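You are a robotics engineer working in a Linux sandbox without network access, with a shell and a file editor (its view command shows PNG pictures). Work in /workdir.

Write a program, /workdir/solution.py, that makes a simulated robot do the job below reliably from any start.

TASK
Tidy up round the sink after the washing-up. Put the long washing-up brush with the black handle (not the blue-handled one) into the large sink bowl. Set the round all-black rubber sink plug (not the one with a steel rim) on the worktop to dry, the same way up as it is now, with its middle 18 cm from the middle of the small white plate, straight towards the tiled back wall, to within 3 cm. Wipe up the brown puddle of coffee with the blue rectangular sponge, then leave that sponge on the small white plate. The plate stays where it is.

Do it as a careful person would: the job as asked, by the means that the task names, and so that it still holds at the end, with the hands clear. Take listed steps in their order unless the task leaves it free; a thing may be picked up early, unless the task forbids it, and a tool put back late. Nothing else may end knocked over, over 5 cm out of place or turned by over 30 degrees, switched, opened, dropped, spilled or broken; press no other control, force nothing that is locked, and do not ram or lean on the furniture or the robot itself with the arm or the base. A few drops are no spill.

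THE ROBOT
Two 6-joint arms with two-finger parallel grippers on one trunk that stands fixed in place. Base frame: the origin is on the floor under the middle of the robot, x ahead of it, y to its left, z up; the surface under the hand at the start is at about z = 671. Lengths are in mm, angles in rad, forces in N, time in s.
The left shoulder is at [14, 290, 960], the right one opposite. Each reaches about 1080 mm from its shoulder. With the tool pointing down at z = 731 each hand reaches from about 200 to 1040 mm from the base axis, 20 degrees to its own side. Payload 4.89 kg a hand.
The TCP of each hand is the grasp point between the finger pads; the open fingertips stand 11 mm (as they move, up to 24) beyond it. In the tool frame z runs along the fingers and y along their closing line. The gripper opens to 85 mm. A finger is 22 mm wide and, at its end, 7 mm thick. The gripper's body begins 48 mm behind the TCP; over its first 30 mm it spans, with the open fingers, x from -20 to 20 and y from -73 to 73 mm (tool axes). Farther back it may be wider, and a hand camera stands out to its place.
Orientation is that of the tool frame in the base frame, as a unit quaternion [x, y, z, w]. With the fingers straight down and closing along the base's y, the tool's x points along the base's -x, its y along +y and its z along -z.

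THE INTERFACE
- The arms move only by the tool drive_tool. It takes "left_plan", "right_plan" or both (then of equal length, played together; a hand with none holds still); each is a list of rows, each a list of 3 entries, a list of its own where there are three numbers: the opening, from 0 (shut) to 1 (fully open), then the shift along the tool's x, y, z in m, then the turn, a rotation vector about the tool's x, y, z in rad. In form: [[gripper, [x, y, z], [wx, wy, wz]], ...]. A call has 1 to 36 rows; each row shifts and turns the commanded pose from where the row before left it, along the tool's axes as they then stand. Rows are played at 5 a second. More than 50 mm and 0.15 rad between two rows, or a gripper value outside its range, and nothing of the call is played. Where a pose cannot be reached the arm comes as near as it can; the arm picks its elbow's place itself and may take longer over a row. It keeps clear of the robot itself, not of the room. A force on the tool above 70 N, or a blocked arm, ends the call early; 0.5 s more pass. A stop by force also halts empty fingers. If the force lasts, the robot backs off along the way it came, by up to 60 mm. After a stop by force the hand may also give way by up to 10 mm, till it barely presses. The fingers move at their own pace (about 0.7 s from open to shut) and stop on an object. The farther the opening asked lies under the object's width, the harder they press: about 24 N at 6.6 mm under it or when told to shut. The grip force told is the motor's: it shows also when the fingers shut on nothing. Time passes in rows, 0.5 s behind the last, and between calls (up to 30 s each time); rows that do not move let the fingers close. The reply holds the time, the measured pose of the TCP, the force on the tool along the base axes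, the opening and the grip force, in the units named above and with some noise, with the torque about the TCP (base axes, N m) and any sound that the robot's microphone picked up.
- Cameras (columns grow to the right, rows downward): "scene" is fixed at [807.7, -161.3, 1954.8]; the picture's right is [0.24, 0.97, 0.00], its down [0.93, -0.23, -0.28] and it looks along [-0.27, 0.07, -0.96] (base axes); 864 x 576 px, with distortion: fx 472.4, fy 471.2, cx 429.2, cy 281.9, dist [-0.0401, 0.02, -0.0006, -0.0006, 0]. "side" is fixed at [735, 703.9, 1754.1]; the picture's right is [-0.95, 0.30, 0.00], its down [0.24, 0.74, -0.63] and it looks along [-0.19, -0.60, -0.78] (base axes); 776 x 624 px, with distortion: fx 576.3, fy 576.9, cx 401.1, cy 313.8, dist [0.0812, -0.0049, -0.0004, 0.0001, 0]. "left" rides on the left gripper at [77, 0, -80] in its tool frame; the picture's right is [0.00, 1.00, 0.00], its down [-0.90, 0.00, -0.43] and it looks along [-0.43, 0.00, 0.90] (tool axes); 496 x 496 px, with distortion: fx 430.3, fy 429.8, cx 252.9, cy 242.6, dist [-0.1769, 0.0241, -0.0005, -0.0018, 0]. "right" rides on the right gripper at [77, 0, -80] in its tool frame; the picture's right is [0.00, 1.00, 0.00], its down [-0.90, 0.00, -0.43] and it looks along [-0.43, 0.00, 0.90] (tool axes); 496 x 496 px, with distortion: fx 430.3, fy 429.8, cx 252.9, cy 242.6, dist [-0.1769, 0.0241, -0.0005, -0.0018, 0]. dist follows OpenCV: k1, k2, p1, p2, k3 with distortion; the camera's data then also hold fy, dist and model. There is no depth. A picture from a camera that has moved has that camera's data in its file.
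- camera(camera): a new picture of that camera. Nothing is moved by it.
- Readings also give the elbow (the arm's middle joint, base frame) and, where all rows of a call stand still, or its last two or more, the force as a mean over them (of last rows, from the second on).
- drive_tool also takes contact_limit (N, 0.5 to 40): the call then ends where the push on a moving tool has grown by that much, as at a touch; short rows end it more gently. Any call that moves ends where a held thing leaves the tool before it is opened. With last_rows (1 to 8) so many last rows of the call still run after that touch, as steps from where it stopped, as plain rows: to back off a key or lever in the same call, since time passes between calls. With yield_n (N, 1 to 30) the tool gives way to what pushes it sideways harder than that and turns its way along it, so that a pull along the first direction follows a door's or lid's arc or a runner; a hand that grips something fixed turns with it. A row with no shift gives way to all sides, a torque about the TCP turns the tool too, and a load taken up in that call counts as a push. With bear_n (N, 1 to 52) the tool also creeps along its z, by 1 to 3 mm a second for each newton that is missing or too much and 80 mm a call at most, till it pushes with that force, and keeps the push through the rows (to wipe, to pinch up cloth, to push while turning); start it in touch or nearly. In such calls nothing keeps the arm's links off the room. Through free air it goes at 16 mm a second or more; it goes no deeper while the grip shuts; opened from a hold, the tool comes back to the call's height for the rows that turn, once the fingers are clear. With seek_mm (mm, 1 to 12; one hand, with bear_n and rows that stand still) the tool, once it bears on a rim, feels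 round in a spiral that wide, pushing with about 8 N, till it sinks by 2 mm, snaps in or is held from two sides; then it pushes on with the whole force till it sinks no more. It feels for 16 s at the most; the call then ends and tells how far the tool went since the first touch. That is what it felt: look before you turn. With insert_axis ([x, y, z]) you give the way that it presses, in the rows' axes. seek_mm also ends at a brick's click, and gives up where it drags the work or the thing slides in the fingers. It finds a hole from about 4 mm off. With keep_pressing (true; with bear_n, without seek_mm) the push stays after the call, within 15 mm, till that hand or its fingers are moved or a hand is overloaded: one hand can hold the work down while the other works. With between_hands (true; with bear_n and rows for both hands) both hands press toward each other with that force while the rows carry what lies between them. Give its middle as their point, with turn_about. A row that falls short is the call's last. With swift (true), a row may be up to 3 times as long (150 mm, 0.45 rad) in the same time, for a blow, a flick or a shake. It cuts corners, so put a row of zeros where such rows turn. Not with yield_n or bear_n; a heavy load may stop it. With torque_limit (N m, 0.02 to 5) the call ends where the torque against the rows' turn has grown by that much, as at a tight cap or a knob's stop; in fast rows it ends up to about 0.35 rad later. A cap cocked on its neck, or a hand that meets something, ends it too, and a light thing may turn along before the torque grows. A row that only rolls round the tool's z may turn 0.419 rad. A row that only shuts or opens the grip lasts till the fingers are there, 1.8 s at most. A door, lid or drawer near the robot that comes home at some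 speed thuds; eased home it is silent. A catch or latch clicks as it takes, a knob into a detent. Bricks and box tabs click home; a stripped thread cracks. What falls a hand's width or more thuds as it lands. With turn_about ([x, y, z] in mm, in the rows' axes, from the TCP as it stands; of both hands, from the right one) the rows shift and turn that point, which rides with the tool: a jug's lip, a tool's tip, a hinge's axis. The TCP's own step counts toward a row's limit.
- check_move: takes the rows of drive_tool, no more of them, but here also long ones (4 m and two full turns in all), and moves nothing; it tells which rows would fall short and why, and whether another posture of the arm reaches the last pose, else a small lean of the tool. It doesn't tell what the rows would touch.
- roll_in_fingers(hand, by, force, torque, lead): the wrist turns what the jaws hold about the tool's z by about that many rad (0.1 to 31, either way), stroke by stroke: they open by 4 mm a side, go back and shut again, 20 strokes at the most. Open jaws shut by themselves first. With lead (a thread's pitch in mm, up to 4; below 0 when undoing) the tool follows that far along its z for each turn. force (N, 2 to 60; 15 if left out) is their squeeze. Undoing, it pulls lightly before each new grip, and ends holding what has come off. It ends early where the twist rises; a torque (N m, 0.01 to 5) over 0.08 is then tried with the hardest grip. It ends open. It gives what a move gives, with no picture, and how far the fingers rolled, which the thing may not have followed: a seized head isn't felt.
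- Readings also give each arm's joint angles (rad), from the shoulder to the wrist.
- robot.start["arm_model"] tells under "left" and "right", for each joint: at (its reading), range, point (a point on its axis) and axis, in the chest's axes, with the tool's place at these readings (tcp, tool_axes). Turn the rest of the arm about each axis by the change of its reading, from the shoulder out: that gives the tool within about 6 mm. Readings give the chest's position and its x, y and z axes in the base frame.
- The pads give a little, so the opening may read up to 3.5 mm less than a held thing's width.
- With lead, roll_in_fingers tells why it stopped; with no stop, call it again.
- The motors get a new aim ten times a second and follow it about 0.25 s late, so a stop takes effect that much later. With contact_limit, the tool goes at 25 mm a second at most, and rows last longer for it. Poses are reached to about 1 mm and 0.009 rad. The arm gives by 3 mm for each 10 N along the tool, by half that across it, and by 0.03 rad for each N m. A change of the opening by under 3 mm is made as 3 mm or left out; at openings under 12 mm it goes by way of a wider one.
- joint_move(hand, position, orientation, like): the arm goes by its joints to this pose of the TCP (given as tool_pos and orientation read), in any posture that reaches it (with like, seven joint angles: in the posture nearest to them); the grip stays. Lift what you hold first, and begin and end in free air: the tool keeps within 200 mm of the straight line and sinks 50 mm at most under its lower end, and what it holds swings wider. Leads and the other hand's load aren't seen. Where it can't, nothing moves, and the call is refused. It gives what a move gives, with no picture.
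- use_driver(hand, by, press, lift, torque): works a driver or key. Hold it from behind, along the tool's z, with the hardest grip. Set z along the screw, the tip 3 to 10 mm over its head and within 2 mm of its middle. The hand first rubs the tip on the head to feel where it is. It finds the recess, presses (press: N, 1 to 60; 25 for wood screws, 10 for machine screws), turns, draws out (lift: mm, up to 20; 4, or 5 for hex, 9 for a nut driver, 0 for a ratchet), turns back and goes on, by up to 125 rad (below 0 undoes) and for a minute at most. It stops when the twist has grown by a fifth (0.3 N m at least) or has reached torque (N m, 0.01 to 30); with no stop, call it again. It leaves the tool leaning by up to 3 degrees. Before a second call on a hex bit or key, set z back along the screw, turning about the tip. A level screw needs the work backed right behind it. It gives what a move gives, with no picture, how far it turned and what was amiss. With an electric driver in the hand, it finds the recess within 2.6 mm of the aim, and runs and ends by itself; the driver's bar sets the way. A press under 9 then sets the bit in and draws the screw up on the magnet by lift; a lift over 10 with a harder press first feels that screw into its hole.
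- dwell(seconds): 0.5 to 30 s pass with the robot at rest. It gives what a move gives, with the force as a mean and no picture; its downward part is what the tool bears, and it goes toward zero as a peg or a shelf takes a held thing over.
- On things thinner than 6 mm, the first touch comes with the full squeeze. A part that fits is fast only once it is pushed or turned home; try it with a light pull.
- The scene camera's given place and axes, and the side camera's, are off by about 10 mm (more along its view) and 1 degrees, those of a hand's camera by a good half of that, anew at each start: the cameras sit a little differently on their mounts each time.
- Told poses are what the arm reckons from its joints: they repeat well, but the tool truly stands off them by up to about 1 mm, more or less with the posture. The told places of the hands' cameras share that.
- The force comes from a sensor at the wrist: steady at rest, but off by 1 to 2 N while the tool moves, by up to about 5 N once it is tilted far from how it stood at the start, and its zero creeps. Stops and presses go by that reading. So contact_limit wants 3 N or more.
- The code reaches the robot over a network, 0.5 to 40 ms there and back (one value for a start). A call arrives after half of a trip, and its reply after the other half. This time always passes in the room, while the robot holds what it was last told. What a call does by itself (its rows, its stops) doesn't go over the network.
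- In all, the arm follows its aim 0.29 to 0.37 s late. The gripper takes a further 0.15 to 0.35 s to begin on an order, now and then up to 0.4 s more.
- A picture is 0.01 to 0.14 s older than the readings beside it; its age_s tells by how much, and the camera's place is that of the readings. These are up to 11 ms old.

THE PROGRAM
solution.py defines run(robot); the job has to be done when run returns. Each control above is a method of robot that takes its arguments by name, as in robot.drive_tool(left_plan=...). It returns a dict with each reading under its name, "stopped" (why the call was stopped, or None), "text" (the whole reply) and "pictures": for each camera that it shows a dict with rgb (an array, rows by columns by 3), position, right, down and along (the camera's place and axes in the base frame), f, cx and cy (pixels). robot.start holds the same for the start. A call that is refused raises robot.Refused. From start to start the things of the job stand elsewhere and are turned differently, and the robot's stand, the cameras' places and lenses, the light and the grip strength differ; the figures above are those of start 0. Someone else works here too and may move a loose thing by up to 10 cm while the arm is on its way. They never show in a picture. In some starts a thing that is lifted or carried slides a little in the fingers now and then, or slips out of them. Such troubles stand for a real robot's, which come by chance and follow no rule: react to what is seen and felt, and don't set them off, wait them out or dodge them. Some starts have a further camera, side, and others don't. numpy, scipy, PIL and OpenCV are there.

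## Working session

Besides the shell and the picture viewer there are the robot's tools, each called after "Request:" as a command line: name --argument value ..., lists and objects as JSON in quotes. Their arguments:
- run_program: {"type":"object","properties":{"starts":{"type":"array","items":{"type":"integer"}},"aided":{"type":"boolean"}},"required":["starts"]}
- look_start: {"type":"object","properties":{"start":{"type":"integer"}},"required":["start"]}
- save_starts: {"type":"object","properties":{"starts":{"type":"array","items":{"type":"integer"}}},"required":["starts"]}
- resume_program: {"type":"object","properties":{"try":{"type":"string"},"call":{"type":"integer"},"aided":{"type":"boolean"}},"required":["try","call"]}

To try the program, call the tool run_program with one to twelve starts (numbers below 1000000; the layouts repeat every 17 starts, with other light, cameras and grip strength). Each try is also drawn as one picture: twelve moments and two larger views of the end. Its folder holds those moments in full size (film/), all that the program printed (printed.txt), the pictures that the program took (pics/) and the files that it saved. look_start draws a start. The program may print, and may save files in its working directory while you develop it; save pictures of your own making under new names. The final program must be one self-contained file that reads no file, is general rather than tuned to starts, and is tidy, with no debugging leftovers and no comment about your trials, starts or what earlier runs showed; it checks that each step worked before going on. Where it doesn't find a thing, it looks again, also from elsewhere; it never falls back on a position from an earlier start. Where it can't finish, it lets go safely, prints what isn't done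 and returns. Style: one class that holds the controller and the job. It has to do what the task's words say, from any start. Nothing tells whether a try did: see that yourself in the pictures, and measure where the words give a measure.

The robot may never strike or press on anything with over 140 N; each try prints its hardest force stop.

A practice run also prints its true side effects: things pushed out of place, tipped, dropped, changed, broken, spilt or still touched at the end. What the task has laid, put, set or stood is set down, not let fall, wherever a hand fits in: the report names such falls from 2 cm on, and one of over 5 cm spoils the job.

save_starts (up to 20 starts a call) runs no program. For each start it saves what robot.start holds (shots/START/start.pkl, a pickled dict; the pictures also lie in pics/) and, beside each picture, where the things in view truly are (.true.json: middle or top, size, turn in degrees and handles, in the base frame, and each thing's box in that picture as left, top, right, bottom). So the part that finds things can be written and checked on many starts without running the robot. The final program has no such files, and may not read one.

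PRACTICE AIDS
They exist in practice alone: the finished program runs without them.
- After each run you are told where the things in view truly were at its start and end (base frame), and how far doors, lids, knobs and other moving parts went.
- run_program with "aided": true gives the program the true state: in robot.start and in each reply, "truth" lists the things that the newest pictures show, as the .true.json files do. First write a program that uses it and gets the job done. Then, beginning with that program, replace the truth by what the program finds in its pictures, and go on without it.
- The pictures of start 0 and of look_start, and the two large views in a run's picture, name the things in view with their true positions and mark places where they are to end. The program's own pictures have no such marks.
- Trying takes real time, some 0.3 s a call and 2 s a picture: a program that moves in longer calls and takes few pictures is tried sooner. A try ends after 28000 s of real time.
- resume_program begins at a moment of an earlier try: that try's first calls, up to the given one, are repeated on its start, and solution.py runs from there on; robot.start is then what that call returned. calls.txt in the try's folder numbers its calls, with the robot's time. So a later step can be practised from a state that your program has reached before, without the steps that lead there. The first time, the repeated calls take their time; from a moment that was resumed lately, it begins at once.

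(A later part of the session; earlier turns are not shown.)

View /workdir/dev/m0.png

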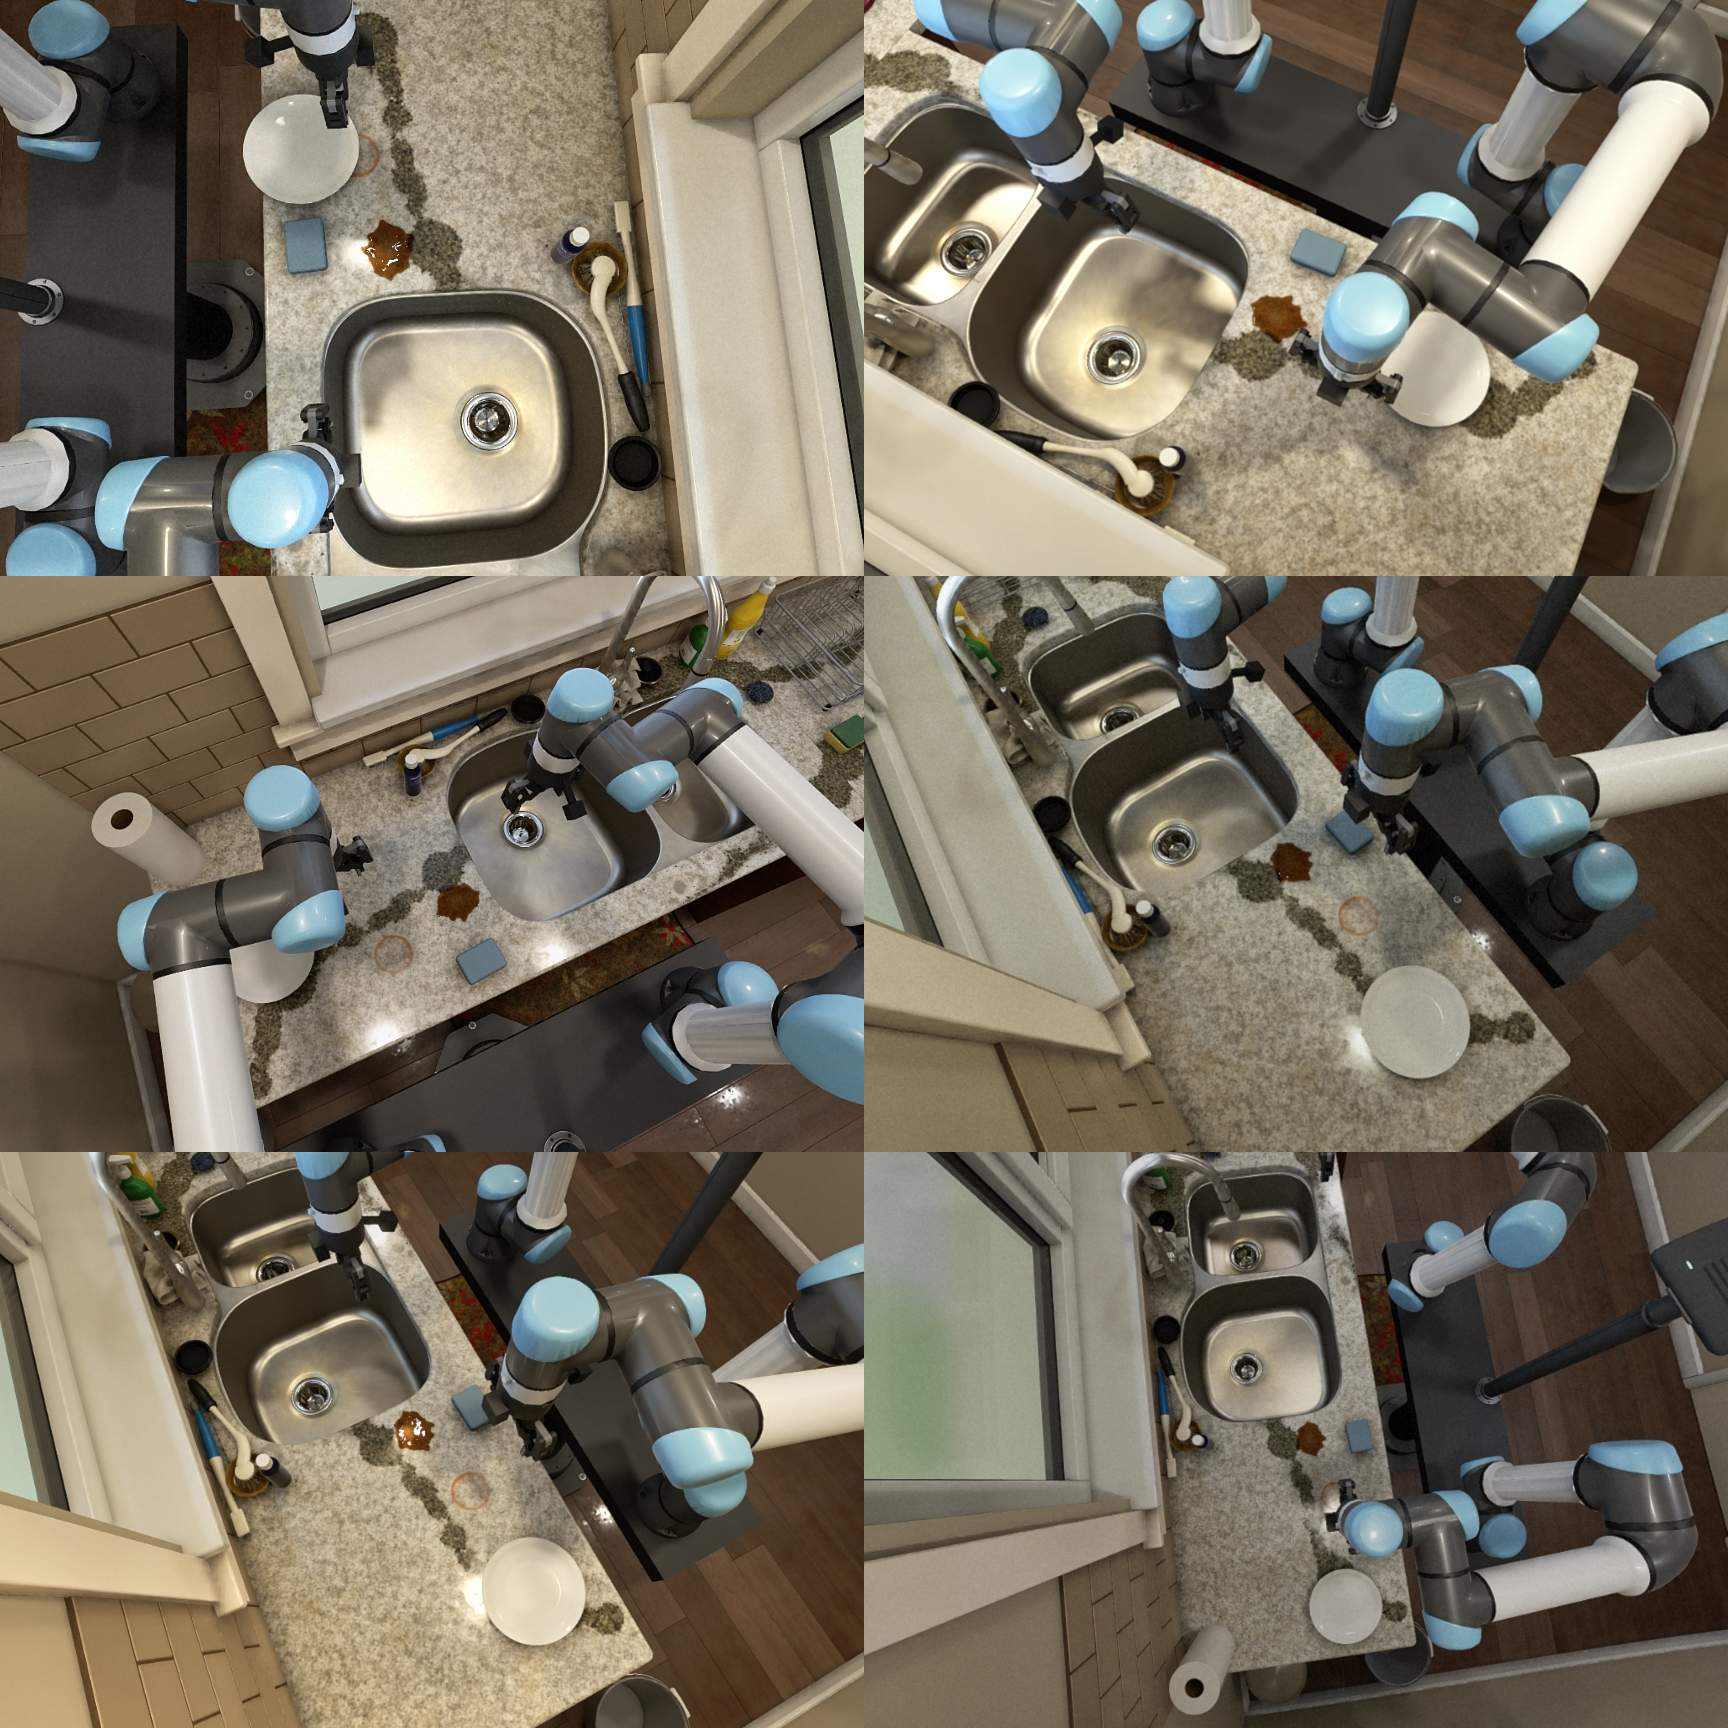

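View /workdir/dev/m1.png

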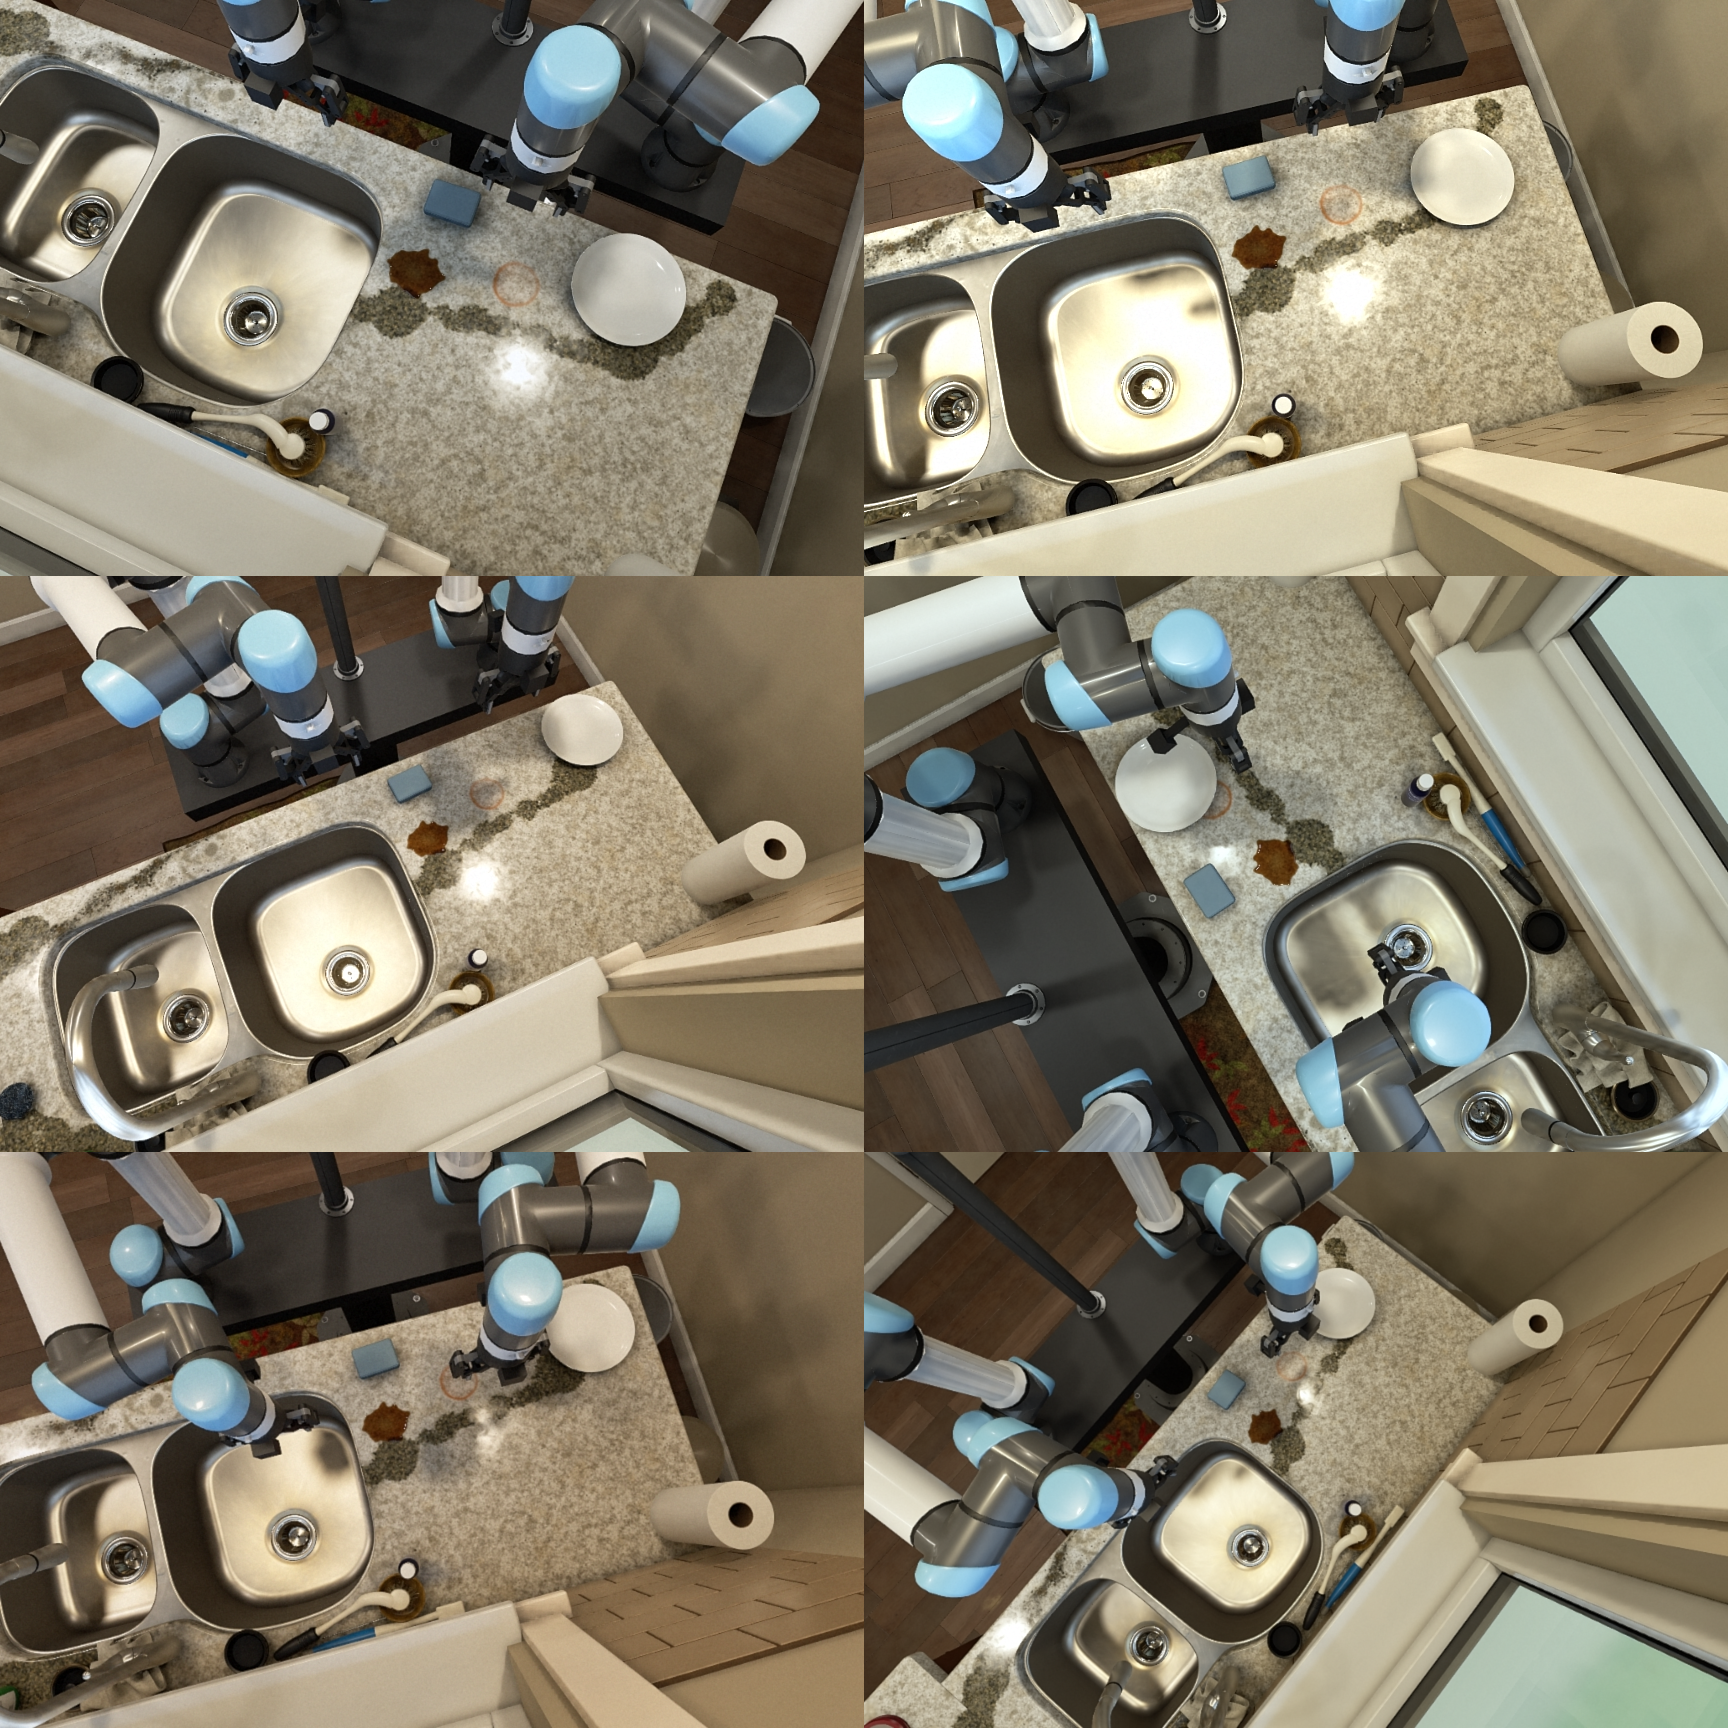

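```bash
cd /workdir; python3 - <<'E'
from PIL import Image
import pickle
W=Image.new('RGB',(1800,1200))
W.paste(Image.open('shots/1/pics/000_scene.png').crop((520,170,720,520)).resize((686,1200),Image.LANCZOS),(0,0))
W.paste(Image.open('shots/3/pics/000_scene.png').crop((330,40,700,240)).resize((1110,600),Image.LANCZOS),(690,0))
W.paste(Image.open('shots/0/pics/000_side.png').crop((100,140,300,400)).resize((462,600),Image.LANCZOS),(690,600))
W.save('dev/z.png')
for s in range(17):
    d=pickle.load(open(f'shots/{s}/start.pkl','rb'))
    print(s,d['left_orientation'],d['right_orientation'],d['left_joint angles'],d['right_joint angles'],d['pictures']['side']['position'],d['pictures']['left']['f'],d['pictures']['left']['rgb'].shape)
E
```

```text
0 [0.0, 1.0, 0.0, 0.0] [-0.004, 1.0, -0.002, 0.002] [0.342, -0.04, 0.0, 1.405, 1.365, 1.571, 0.342] [-0.03, -0.187, 0.0, 1.602, 1.421, 1.574, -0.038] [ 735.   703.9 1754.1] 430.3 (496, 496, 3)
1 [0.0, 1.0, 0.0, 0.0] [-0.001, 1.0, 0.0, -0.001] [0.178, 0.014, 0.0, 1.44, 1.454, 1.571, 0.178] [0.007, -0.159, 0.0, 1.703, 1.543, 1.571, 0.005] [ 624.3  890.8 1671.3] 430.3 (496, 496, 3)
2 [0.0, 1.0, 0.0, 0.0] [-0.001, 1.0, 0.0, -0.001] [0.187, 0.115, 0.0, 1.428, 1.543, 1.571, 0.187] [0.14, -0.028, 0.0, 1.517, 1.487, 1.571, 0.138] [ 385.2  946.4 1539.1] 430.3 (496, 496, 3)
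3 [0.0, 1.0, 0.0, 0.0] [0.0, 1.0, 0.0, -0.001] [0.168, 0.003, 0.0, 1.442, 1.445, 1.571, 0.168] [0.204, 0.035, 0.0, 1.51, 1.543, 1.571, 0.204] [ 500.7  837.7 1629.5] 430.3 (496, 496, 3)
4 [0.0, 1.0, 0.0, 0.0] [0.001, 1.0, 0.0, 0.0] [0.293, -0.103, 0.0, 1.501, 1.4, 1.571, 0.295] [0.246, 0.079, 0.0, 1.464, 1.543, 1.571, 0.248] [ 615.5 1018.4 1999.3] 430.3 (496, 496, 3)
5 [0.0, 1.0, 0.0, 0.0] [0.0, 1.0, 0.0, 0.0] [0.202, -0.182, 0.0, 1.487, 1.306, 1.571, 0.202] [0.185, 0.016, 0.0, 1.487, 1.503, 1.571, 0.185] [ 494.7  954.7 1546.5] 430.3 (496, 496, 3)
6 [0.0, 1.0, 0.0, 0.0] [0.0, 1.0, 0.0, 0.0] [0.0, -0.152, 0.0, 1.552, 1.401, 1.571, 0.0] [-0.759, -0.323, 0.0, 1.756, 1.433, 1.571, -0.759] [ 532.7 -736.8 1746.3] 430.3 (496, 496, 3)
7 [0.0, 1.0, 0.0, 0.001] [0.0, 1.0, 0.0, 0.0] [0.291, -0.091, 0.0, 1.419, 1.33, 1.571, 0.29] [0.312, -0.065, 0.0, 1.375, 1.311, 1.571, 0.312] [ 670.5  889.6 1649.7] 430.3 (496, 496, 3)
8 [0.001, 1.0, 0.0, 0.0] [0.0, 1.0, 0.0, 0.0] [0.328, -0.065, 0.0, 1.463, 1.398, 1.571, 0.326] [0.054, -0.101, 0.0, 1.494, 1.393, 1.571, 0.054] [ 668.9  842.1 2096.9] 430.3 (496, 496, 3)
9 [0.0, 1.0, 0.0, 0.0] [0.001, 1.0, 0.0, -0.001] [0.257, -0.131, 0.0, 1.471, 1.339, 1.569, 0.257] [0.304, -0.073, 0.0, 1.388, 1.312, 1.571, 0.305] [ 559.1 -825.6 1550.3] 430.3 (496, 496, 3)
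10 [0.0, 1.0, 0.0, 0.0] [0.0, 1.0, 0.0, 0.0] [0.244, 0.079, 0.0, 1.396, 1.477, 1.571, 0.244] [-0.012, 0.038, 0.0, 1.449, 1.487, 1.571, -0.012] [ 314.9  848.9 1605.5] 430.3 (496, 496, 3)
11 [0.0, 1.0, 0.0, 0.0] [0.0, 1.0, 0.0, -0.001] [0.199, 0.037, 0.0, 1.4, 1.436, 1.571, 0.199] [0.222, 0.052, 0.0, 1.515, 1.566, 1.571, 0.222] [ 736.9  840.4 1624.5] 430.3 (496, 496, 3)
12 [0.001, 1.0, 0.0, 0.0] [0.001, 1.0, 0.0, 0.0] [0.18, 0.017, 0.0, 1.429, 1.445, 1.571, 0.18] [0.176, 0.017, 0.0, 1.386, 1.403, 1.571, 0.176] [ 890.1 -614.5 1670.7] 430.3 (496, 496, 3)
13 [0.0, 1.0, 0.0, 0.001] [-0.001, 1.0, 0.0, 0.0] [0.073, 0.052, 0.0, 1.414, 1.468, 1.571, 0.073] [0.253, -0.129, 0.0, 1.435, 1.307, 1.571, 0.25] [  606.7 -1100.9  1658.7] 430.3 (496, 496, 3)
14 [0.0, 1.0, 0.0, 0.0] [0.0, 1.0, 0.0, 0.0] [0.154, -0.012, 0.0, 1.501, 1.489, 1.571, 0.154] [0.216, -0.168, 0.0, 1.473, 1.307, 1.571, 0.218] [  105.3 -1070.6  1676.1] 430.3 (496, 496, 3)
15 [0.0, 1.0, 0.0, 0.001] [0.001, 1.0, 0.0, 0.001] [0.051, -0.094, 0.0, 1.435, 1.342, 1.571, 0.051] [0.349, -0.04, 0.0, 1.436, 1.398, 1.571, 0.351] [ 167.9  925.  1495.8] 430.3 (496, 496, 3)
16 [0.0, 1.0, 0.0, 0.0] [0.0, 1.0, 0.0, 0.0] [-0.138, -0.058, 0.0, 1.614, 1.557, 1.571, -0.138] [0.415, 0.037, 0.0, 1.358, 1.396, 1.571, 0.415] [ 827.6 -435.7 1788.4] 430.3 (496, 496, 3)
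```

View /workdir/dev/z.png

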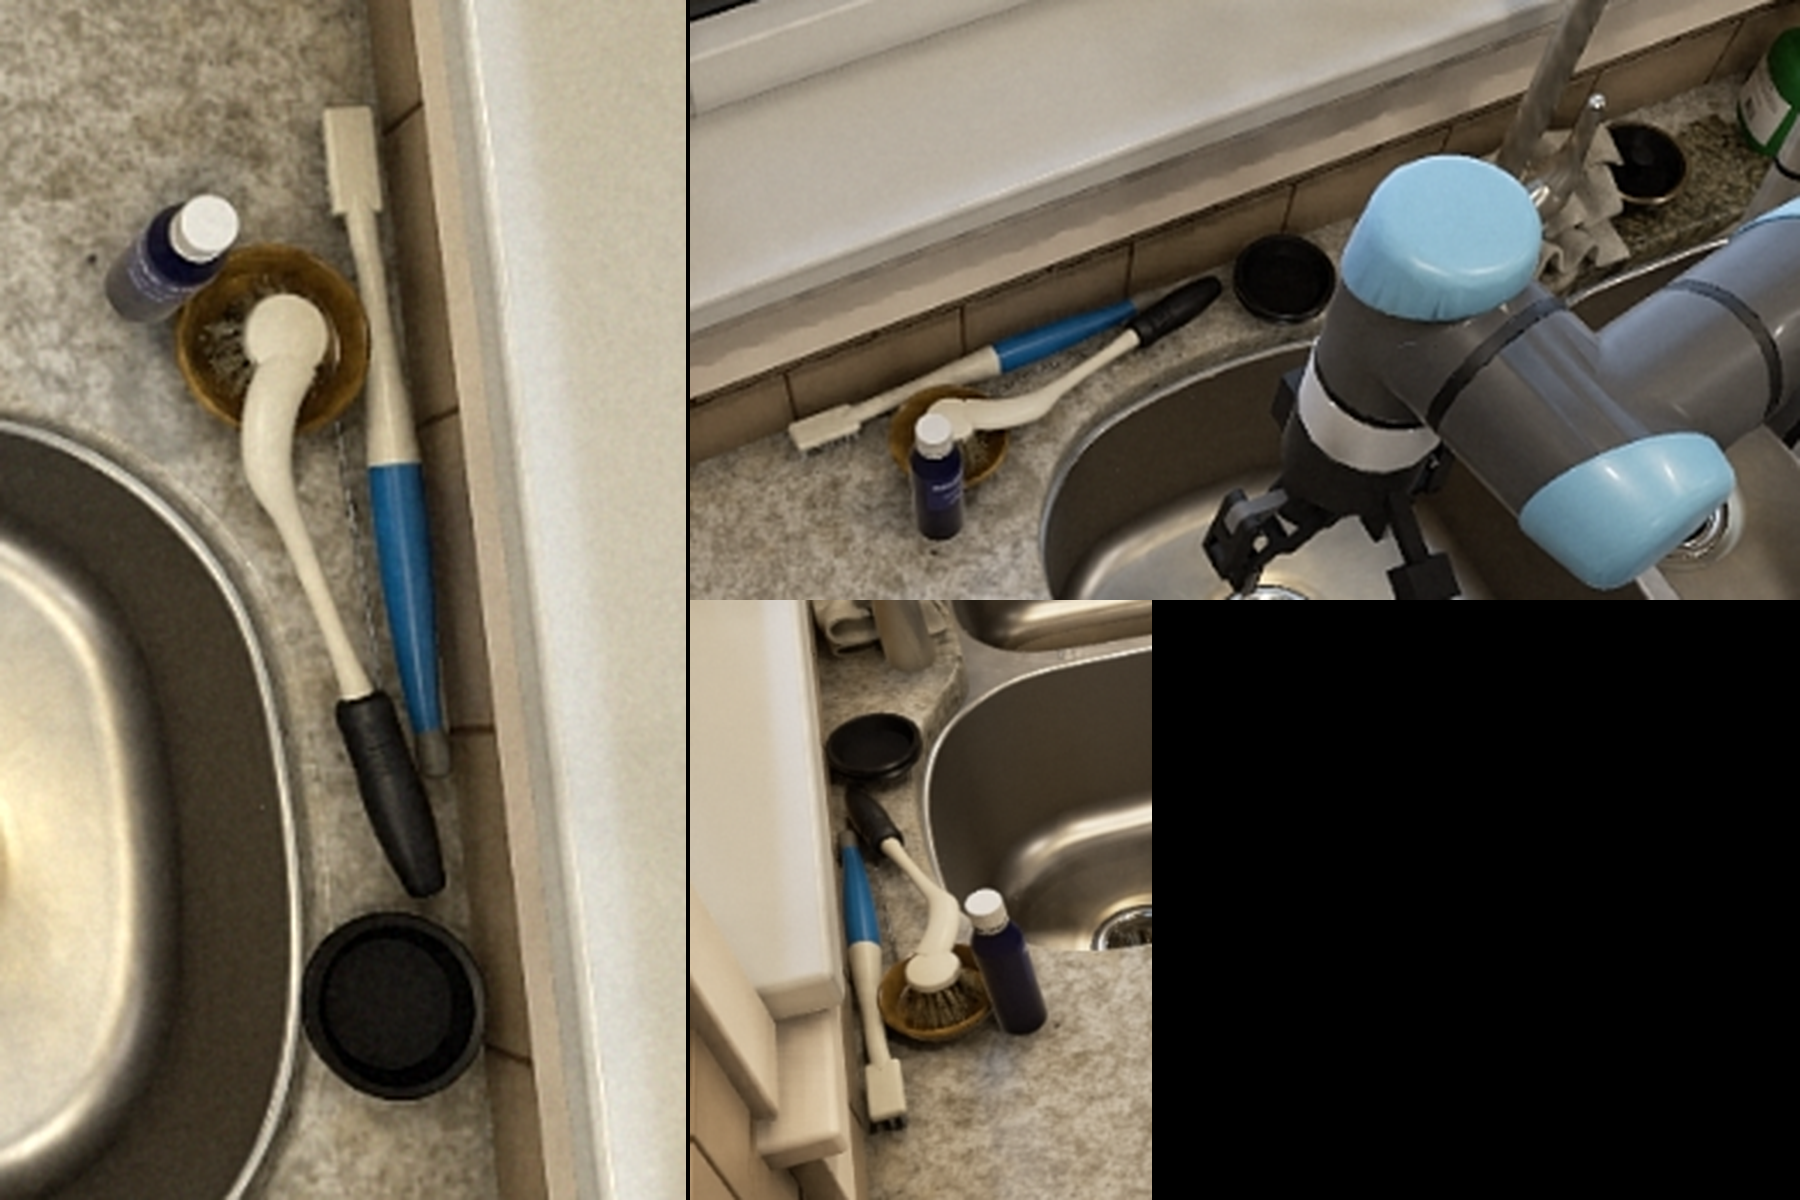

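```bash
cd /workdir; cat > dev/lib.py <<'E'
import numpy as np, cv2, pickle, math
from scipy.spatial.transform import Rotation as Rot
DOWN=np.diag([-1.,1.,-1.])
def rot(axis,deg): return Rot.from_rotvec(np.radians(deg)*np.array(axis,float)/np.linalg.norm(axis)).as_matrix()
def ori(heading=0,lean=0,roll=0):
    return rot([0,0,1],heading)@rot([0,1,0],-lean)@DOWN@rot([0,0,1],roll)
def KD(p):
    return np.array([[p['f'],0,p['cx']],[0,p.get('fy',p['f']),p['cy']],[0,0,1.]]),np.array(p.get('dist',np.zeros(5)),float)
def axes(p): return np.array([p['right'],p['down'],p['along']],float)
def project(p,X):
    X=np.asarray(X,float); c=(X-p['position'])@axes(p).T
    K,d=KD(p); z=np.maximum(c[...,2],1e-3); x=c[...,0]/z;y=c[...,1]/z;r=x*x+y*y
    g=1+d[0]*r+d[1]*r*r+d[4]*r**3
    u=x*g+2*d[2]*x*y+d[3]*(r+2*x*x); v=y*g+d[2]*(r+2*y*y)+2*d[3]*x*y
    out=np.stack([K[0,0]*u+K[0,2],K[1,1]*v+K[1,2]],-1)
    out[(c[...,2]<1)|(r>2.0)]=-1e4
    return out
def rays(p,uv):
    K,d=KD(p); n=cv2.undistortPointsIter(np.asarray(uv,float).reshape(-1,1,2),K,d,None,None,(3,30,1e-8)).reshape(-1,2)
    r=np.c_[n,np.ones(len(n))]@axes(p); return r/np.linalg.norm(r,axis=1)[:,None]
def onplane(p,uv,z):
    r=rays(p,uv); return p['position']+r*((z-p['position'][2])/r[:,2])[:,None]
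def ortho(p,z,x0,x1,y0,y1,s=1.):
    # rows: x decreasing (wall on top); cols: y decreasing
    xs=np.arange(x1,x0,-s); ys=np.arange(y1,y0,-s)
    X=np.stack(np.broadcast_arrays(xs[:,None],ys[None,:],z),-1)
    m=project(p,X).astype(np.float32)
    return cv2.remap(p['rgb'],m[...,0],m[...,1],cv2.INTER_LINEAR)
def tri(obs):
    A=np.zeros((3,3));b=np.zeros(3)
    for p,uv in obs:
        r=rays(p,[uv])[0];M=np.eye(3)-np.outer(r,r);A+=M;b+=M@p['position']
    return np.linalg.solve(A,b)
class Dev:
    def __init__(s,robot):
        s.r=robot; s.st=robot.start; s.grip={h:min(1,s.st[h+'_gripper_width']/85) for h in('left','right')}; s.shots=[]
    def pose(s,h): return np.array(s.st[h+'_tool_pos'],float),Rot.from_quat(s.st[h+'_orientation']).as_matrix()
    def rows(s,h,p1,R1,step=40,turn=.12,p0=None,R0=None):
        if p0 is None: p0,R0=s.pose(h)
        if R1 is None: R1=R0
        w=Rot.from_matrix(R0.T@R1).as_rotvec(); d=np.array(p1,float)-p0
        n=max(1,math.ceil(max(np.linalg.norm(d)/step,np.linalg.norm(w)/turn)))
        return [[s.grip[h],((R0@Rot.from_rotvec(w*i/n).as_matrix()).T@d/n/1000).tolist(),(w/n).tolist()] for i in range(n)]
    def go(s,h,p1,R1=None,step=40,turn=.12,**k):
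        rows=s.rows(h,p1,R1,step,turn)
        for i in range(0,len(rows),36):
            s.st=s.r.drive_tool(**{h+'_plan':rows[i:i+36]},**k)
            if s.st['stopped']: break
        p,R=s.pose(h)
        print(h,'go',np.round(p1,1),'err',np.round(p-p1,1),'ang',0 if R1 is None else round(np.degrees(Rot.from_matrix(R.T@R1).magnitude()),2),'F',s.st[h+'_ft_force'],'w',s.st[h+'_gripper_width'],'q',s.st[h+'_joint angles'],'stop',s.st['stopped'],'t',s.st['clock'],'pics',list(s.st.get('pictures',{})))
        return s.st
    def jaws(s,h,w):
        s.grip[h]=w/85; s.st=s.r.drive_tool(**{h+'_plan':[[w/85,[0,0,0],[0,0,0]]]})
        print(h,'jaws',w,'->',s.st[h+'_gripper_width'],s.st[h+'_gripper_force'],s.st[h+'_ft_force'],s.st[h+'_wrist_torque'])
    def shot(s,c):
        r=s.r.camera(camera=c); p=dict(r['pictures'][c]); p['name']=c
        if c in('left','right'): p['tool']=s.pose(c)
        p['truth']=r.get('truth'); s.shots.append(p); return p
    def save(s,n): pickle.dump(s.shots,open(n,'wb'))
E
cat > dev/explore1.py <<'E'
def run(robot):
    d=Dev(robot)
    d.shot('right')
    d.go('left',[400,400,1250],ori())
    d.go('right',[600,-300,1150],ori()); print(d.st['text']); d.shot('right')
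    d.go('right',[720,-280,1100],ori()); d.shot('right')
    d.go('right',[720,-150,1150],ori(0,0)); d.shot('right')
    d.go('right',[700,-200,1100],ori(0,30)); d.shot('right')
    d.go('right',[700,-200,1200],ori(0,45)); d.shot('right')
    d.go('right',[650,-250,1150],ori(-50,30)); d.shot('right')
    d.go('right',[550,-250,1200],ori(-50,45)); d.shot('right')
    d.go('right',[550,-200,1200],ori(-90,35)); d.shot('right');d.shot('scene');d.shot('side')
    d.go('right',[650,-200,1150],ori(-90,0)); d.shot('right')
    d.go('right',[650,-200,1150],ori(0,0)); d.shot('right')
    d.go('right',[680,-230,1100],ori(50,15)); d.shot('right')
    d.go('right',[600,-250,1150],ori(90,0)); d.shot('right')
    d.go('right',[550,-300,1200],ori(0,0)); d.shot('right')
    r=robot.camera(camera='scene'); print(r.keys(), r['text'], r.get('truth'))
    print(robot.check_move(right_plan=[[1,[-.6,0,0],[0,0,0]]]))
    d.save('shots.pkl')
E
cat dev/lib.py dev/explore1.py > solution.py
```

```text
(no output)
```

Request:
run_program --starts '[0]' --aided true

```text
start 0: the program ran to its end; ended at 29 s after 32 calls; force stops 0; side effects: none; picture: runs/002_start0/film.png
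truly, at the start (base frame, mm): dish brush middle [883.0, -188.0, 937.0], turned -90.0 degrees; large sink bowl top [550.0, -316.0, 667.0], turned -90.0 degrees; rubber stopper middle [895.0, -389.0, 924.0], turned -90.0 degrees; left worktop top [550.0, 320.0, 910.0], turned -90.0 degrees; blue sponge middle [380.0, 0.0, 923.0]; side plate top [451.0, 221.0, 916.0], turned -90.0 degrees; side plate middle [451.0, 221.0, 920.0], turned -90.0 degrees; tap spout middle [765.0, -542.0, 1259.0], turned to 0.0 degrees (shut -42.0, open 42.0); lid middle [814.0, -36.0, 1039.0], turned -50.0 degrees
truly, at the end (base frame, mm): dish brush middle [883.0, -188.0, 937.0], turned -90.0 degrees; large sink bowl top [550.0, -316.0, 667.0], turned -90.0 degrees; rubber stopper middle [895.0, -389.0, 924.0], turned -90.0 degrees; left worktop top [550.0, 320.0, 910.0], turned -90.0 degrees; blue sponge middle [380.0, 0.0, 923.0]; side plate top [451.0, 221.0, 916.0], turned -90.0 degrees; tap spout middle [765.0, -542.0, 1259.0], turned to 0.0 degrees (shut -42.0, open 42.0); side plate middle [451.0, 221.0, 920.0], turned -90.0 degrees; lid middle [814.0, -36.0, 1039.0], turned -50.0 degrees; rinse aid bottle middle [814.0, -36.0, 977.0], turned -50.0 degrees; tap lever middle [844.0, -594.0, 1027.0], turned to 0.0 degrees (shut 0.0, open 28.0)
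truly, parts that move: tap spout turns from -42 (shut) to 42 (open) degrees: 0 at the start, 0 to 0 on the way, 0 at the end; tap lever turns from 0 (shut) to 28 (open) degrees: 0 at the start, 0 to 0 on the way, 0 at the end; tap heat control turns from 0 (shut) to 60 (open) degrees: 0 at the start, 0 to 0 on the way, 0 at the end
910.0, 930.0]}, {'name': 'lid', 'centre': [814.0, -36.0, 1039.0], 'size': [26.0, 26.0, 16.0], 'yaw': -50.0, 'tilt': 0, 'foot_top_z': [1030.0, 1047.0]}, {'name': 'rinse aid bottle', 'centre': [814.0, -36.0, 977.0], 'size': [39.0, 39.0, 133.0], 'yaw': -50.0, 'tilt': 0, 'foot_top_z': [910.0, 1043.0]}, {'name': 'tap lever', 'centre': [844.0, -594.0, 1027.0], 'handles': [[842.0, -593.0, 1079.0]], 'moves': 'turns', 'axis': [1.0, 0.0, 0.0], 'pivot': [845.0, -590.0, 999.0], 'now': 0.0, 'shut_open': [0.0, 28.0]}]
{'stopped': None, 'text': 'right hand would fall short: row 1 (row 1: joint 3 at its end (1 is at the shoulder); short by 327.0 mm and 0.0 rad; no clear posture reaches the last pose from here)', 'right hand would fall short': 'row 1 (row 1: joint 3 at its end (1 is at the shoulder); short by 327.0 mm and 0.0 rad; no clear posture reaches the last pose from here)', 'truth': [{'name': 'dish brush', 'centre': [883.0, -188.0, 937.0], 'size': [309.0, 94.0, 50.0], 'yaw': -90.0, 'tilt': 1, 'foot_top_z': [910.0, 965.0]}, {'name': 'large sink bowl', 'top': [550.0, -316.0, 667.0], 'size': [317.0, 150.0], 'yaw': -90.0}, {'name': 'rubber stopper', 'centre': [895.0, -389.0, 924.0], 'size': [87.0, 87.0, 28.0], 'yaw': -90.0, 'tilt': 0, 'foot_top_z': [910.0, 938.0]}, {'name': 'left worktop', 'top': [550.0, 320.0, 910.0], 'size': [500.0, 420.0], 'yaw': -90.0}, {'name': 'blue sponge', 'centre': [380.0, 0.0, 923.0], 'corners': [[413.0, -40.0, 924.0], [407.0, 45.0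, 924.0], [347.0, 40.0, 923.0], [353.0, -45.0, 924.0]], 'top_z': 936.0}, {'name': 'side plate', 'top': [451.0, 221.0, 916.0], 'size': [117.0, 117.0], 'yaw': -90.0}, {'name': 'tap spout', 'centre': [765.0, -542.0, 1259.0], 'handles': [[649.0, -542.0, 1242.0]], 'moves': 'turns', 'axis': [0.0, 0.0, 1.0], 'pivot': [851.0, -542.0, 1020.0], 'now': 0.0, 'shut_open': [-42.0, 42.0]}, {'name': 'side plate', 'centre': [451.0, 221.0, 920.0], 'size': [200.0, 197.0, 20.0], 'yaw': -90.0, 'tilt': 0, 'foot_top_z': [910.0, 930.0]}, {'name': 'lid', 'centre': [814.0, -36.0, 1039.0], 'size': [26.0, 26.0, 16.0], 'yaw': -50.0, 'tilt': 0, 'foot_top_z': [1030.0, 1047.0]}, {'name': 'rinse aid bottle', 'centre': [814.0, -36.0, 977.0], 'size': [39.0, 39.0, 133.0], 'yaw': -50.0, 'tilt': 0, 'foot_top_z': [910.0, 1043.0]}, {'name': 'tap lever', 'centre': [844.0, -594.0, 1027.0], 'handles': [[842.0, -593.0, 1079.0]], 'moves': 'turns', 'axis': [1.0, 0.0, 0.0], 'pivot': [845.0, -590.0, 999.0], 'now': 0.0, 'shut_open': [0.0, 28.0]}], 'pictures': {}}
```

```bash
cd /workdir; ls runs/002_start0 runs/002_start0/pics | head -60; cut -c1-260 runs/002_start0/printed.txt | head -50; cat runs/002_start0/calls.txt | head -5
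cat > dev/mont.py <<'E'
import sys,pickle,cv2,numpy as np
def mont(ims,cols,out,size=None):
    ims=[np.ascontiguousarray(i) for i in ims]
    if size: ims=[cv2.resize(i,(int(i.shape[1]*size/i.shape[0]),size),interpolation=cv2.INTER_AREA if size<i.shape[0] else cv2.INTER_CUBIC) for i in ims]
    h=max(i.shape[0] for i in ims);w=max(i.shape[1] for i in ims)
    W=np.zeros((h*((len(ims)+cols-1)//cols),w*cols,3),np.uint8)
    for k,i in enumerate(ims):
        if i.ndim==2: i=np.dstack([i]*3)
        W[(k//cols)*h:(k//cols)*h+i.shape[0],(k%cols)*w:(k%cols)*w+i.shape[1]]=i
        cv2.putText(W,str(k),((k%cols)*w+5,(k//cols)*h+20),0,.7,(255,0,0),2)
    cv2.imwrite(out,W[...,::-1])
E
python3 - <<'E'
import sys; sys.path.insert(0,'dev')
from mont import *
S=pickle.load(open('runs/002_start0/shots.pkl','rb'))
mont([p['rgb'] for p in S if p['name']=='right'][1:13],4,'dev/z.png')
E
```

```text
runs/002_start0:
calls.txt
film
film.png
pics
printed.txt
shots.pkl
solution.py

runs/002_start0/pics:
000_left.json
000_left.png
000_right.json
000_right.png
000_scene.json
000_scene.png
000_side.json
000_side.png
001_right.json
001_right.png
004_right.json
004_right.png
007_right.json
007_right.png
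009_right.json
009_right.png
011_right.json
011_right.png
013_right.json
013_right.png
016_right.json
016_right.png
018_right.json
018_right.png
020_right.json
020_right.png
021_scene.json
021_scene.png
022_side.json
022_side.png
024_right.json
024_right.png
027_right.json
027_right.png
029_right.json
029_right.png
031_right.json
031_right.png
034_right.json
034_right.png
035_scene.json
035_scene.png
left go [ 400  400 1250] err [-0.3  0.   0. ] ang 0.26 F [-0.2, -0.5, -0.1] w 85.1 q [-0.349, -0.374, 0.0, 1.59, 1.216, 1.566, -0.349] stop None t 2.2 pics []
right go [ 600 -300 1150] err [-0.3  0.5 -0.1] ang 0.41 F [-0.4, -0.6, 0.0] w 85.1 q [-0.023, 0.108, 0.0, 1.438, 1.543, 1.576, -0.023] stop None t 3.7 pics []
clock: 3.7
left_tool_pos: [399.9, 400.0, 1250.0]
left_orientation: [0.0, 1.0, 0.0, 0.0]
left_ft_force: [-0.6, 0.1, -0.1]
left_wrist_torque: [-0.02, -0.09, -0.01]
left_gripper_width: 85.1
left_gripper_force: 0.0
left_joint angles: [-0.346, -0.372, 0.0, 1.588, 1.216, 1.571, -0.346]
left_elbow: [-82.9, 360.9, 1356.0]
right_tool_pos: [599.7, -299.5, 1149.9]
right_orientation: [0.0, 1.0, -0.003, -0.002]
right_ft_force: [-0.4, -0.6, 0.0]
right_wrist_torque: [0.09, -0.08, 0.01]
right_gripper_width: 85.1
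right_gripper_force: 0.2
right_joint angles: [-0.023, 0.108, 0.0, 1.438, 1.543, 1.576, -0.023]
right_elbow: [106.0, -414.1, 1383.0]
right joints allow a turn about the tool's z of: [2.967, -2.967]
chest position: [-0.1, 0.2, 960.0]
chest axes: [[1.0, 0.0001, 0.0], [-0.0001, 1.0, 0.0], [0.0, 0.0, 1.0]]
right go [ 720 -280 1100] err [0.4 0.5 0.6] ang 0.23 F [0.5, 0.0, 0.5] w 85.1 q [0.009, 0.412, 0.0, 1.178, 1.588, 1.567, 0.009] stop None t 5.2 pics []
right go [ 720 -150 1150] err [-0.2 -0.4  0.1] ang 0.26 F [0.1, -0.6, 0.3] w 85.1 q [0.197, 0.524, 0.0, 0.885, 1.41, 1.569, 0.199] stop None t 6.7 pics []
right go [ 700 -200 1100] err [ 0.  -0.1  0.9] ang 0.29 F [1.0, -0.8, 0.7] w 85.1 q [0.161, 0.202, 0.0, 1.669, 2.395, 1.651, 0.138] stop None t 8.4 pics []
right go [ 700 -200 1200] err [ 0.5 -0.8 -0.1] ang 0.35 F [0.7, -1.2, 0.4] w 85.1 q [0.175, 0.108, 0.0, 1.67, 2.55, 1.691, 0.124] stop None t 9.7 pics []
right go [ 650 -250 1150] err [-0.7  1.2 -0.6] ang 0.45 F [2.1, -1.1, 1.7] w 85.1 q [0.243, 0.173, 0.0, 1.513, 1.939, 2.039, 1.059] stop None t 12.0 pics []
right go [ 550 -250 1200] err [ 0.5 -0.3  0.1] ang 0.5 F [3.5, -0.6, 1.2] w 85.1 q [0.386, -0.049, 0.0, 1.726, 1.979, 2.302, 1.136] stop None t 13.3 pics []
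right go [ 550 -200 1200] err [0.1 0.2 0.2] ang 0.24 F [3.0, -0.2, 1.9] w 85.1 q [0.41, 0.257, 0.0, 1.176, 1.161, 2.126, 2.063] stop None t 15.4 pics []
right go [ 650 -200 1150] err [ 0.  -0.5  0.6] ang 0.32 F [-0.3, 0.4, 0.3] w 85.1 q [0.141, 0.297, 0.0, 1.208, 1.504, 1.571, 1.719] stop None t 17.4 pics []
right go [ 650 -200 1150] err [ 0.1 -0.6 -0.3] ang 0.28 F [-0.1, -0.1, -0.2] w 85.1 q [0.14, 0.295, 0.0, 1.213, 1.508, 1.569, 0.138] stop None t 20.9 pics []
right go [ 680 -230 1100] err [-0.2 -0.1  0. ] ang 0.32 F [0.1, 0.0, 0.3] w 85.1 q [0.016, 0.229, 0.0, 1.489, 1.887, 1.379, -0.84] stop None t 23.2 pics []
right go [ 600 -250 1150] err [-0.5 -0.4 -0.1] ang 0.23 F [0.4, 0.1, 0.1] w 85.1 q [0.065, 0.136, 0.0, 1.408, 1.545, 1.569, -1.51] stop None t 25.3 pics []
right go [ 550 -300 1200] err [-0.2 -0.1  0.3] ang 0.28 F [0.5, 0.3, -0.3] w 85.1 q [-0.03, -0.007, 0.0, 1.431, 1.428, 1.569, -0.028] stop None t 28.8 pics []
dict_keys(['stopped', 'text', 'taken', 'truth', 'pictures']) taken [{'name': 'dish brush', 'centre': [883.0, -188.0, 937.0], 'size': [309.0, 94.0, 50.0], 'yaw': -90.0, 'tilt': 1, 'foot_top_z': [910.0, 965.0]}, {'name': 'large sink bowl', 'top': [550.0, -316.0,
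{'stopped': None, 'text': 'right hand would fall short: row 1 (row 1: joint 3 at its end (1 is at the shoulder); short by 327.0 mm and 0.0 rad; no clear posture reaches the last pose from here)', 'right hand would fall short': 'row 1 (row 1: joint 3 at its end
1 0.1 s camera
2 2.2 s drive_tool
3 3.7 s drive_tool
4 3.7 s camera
5 5.2 s drive_tool
```

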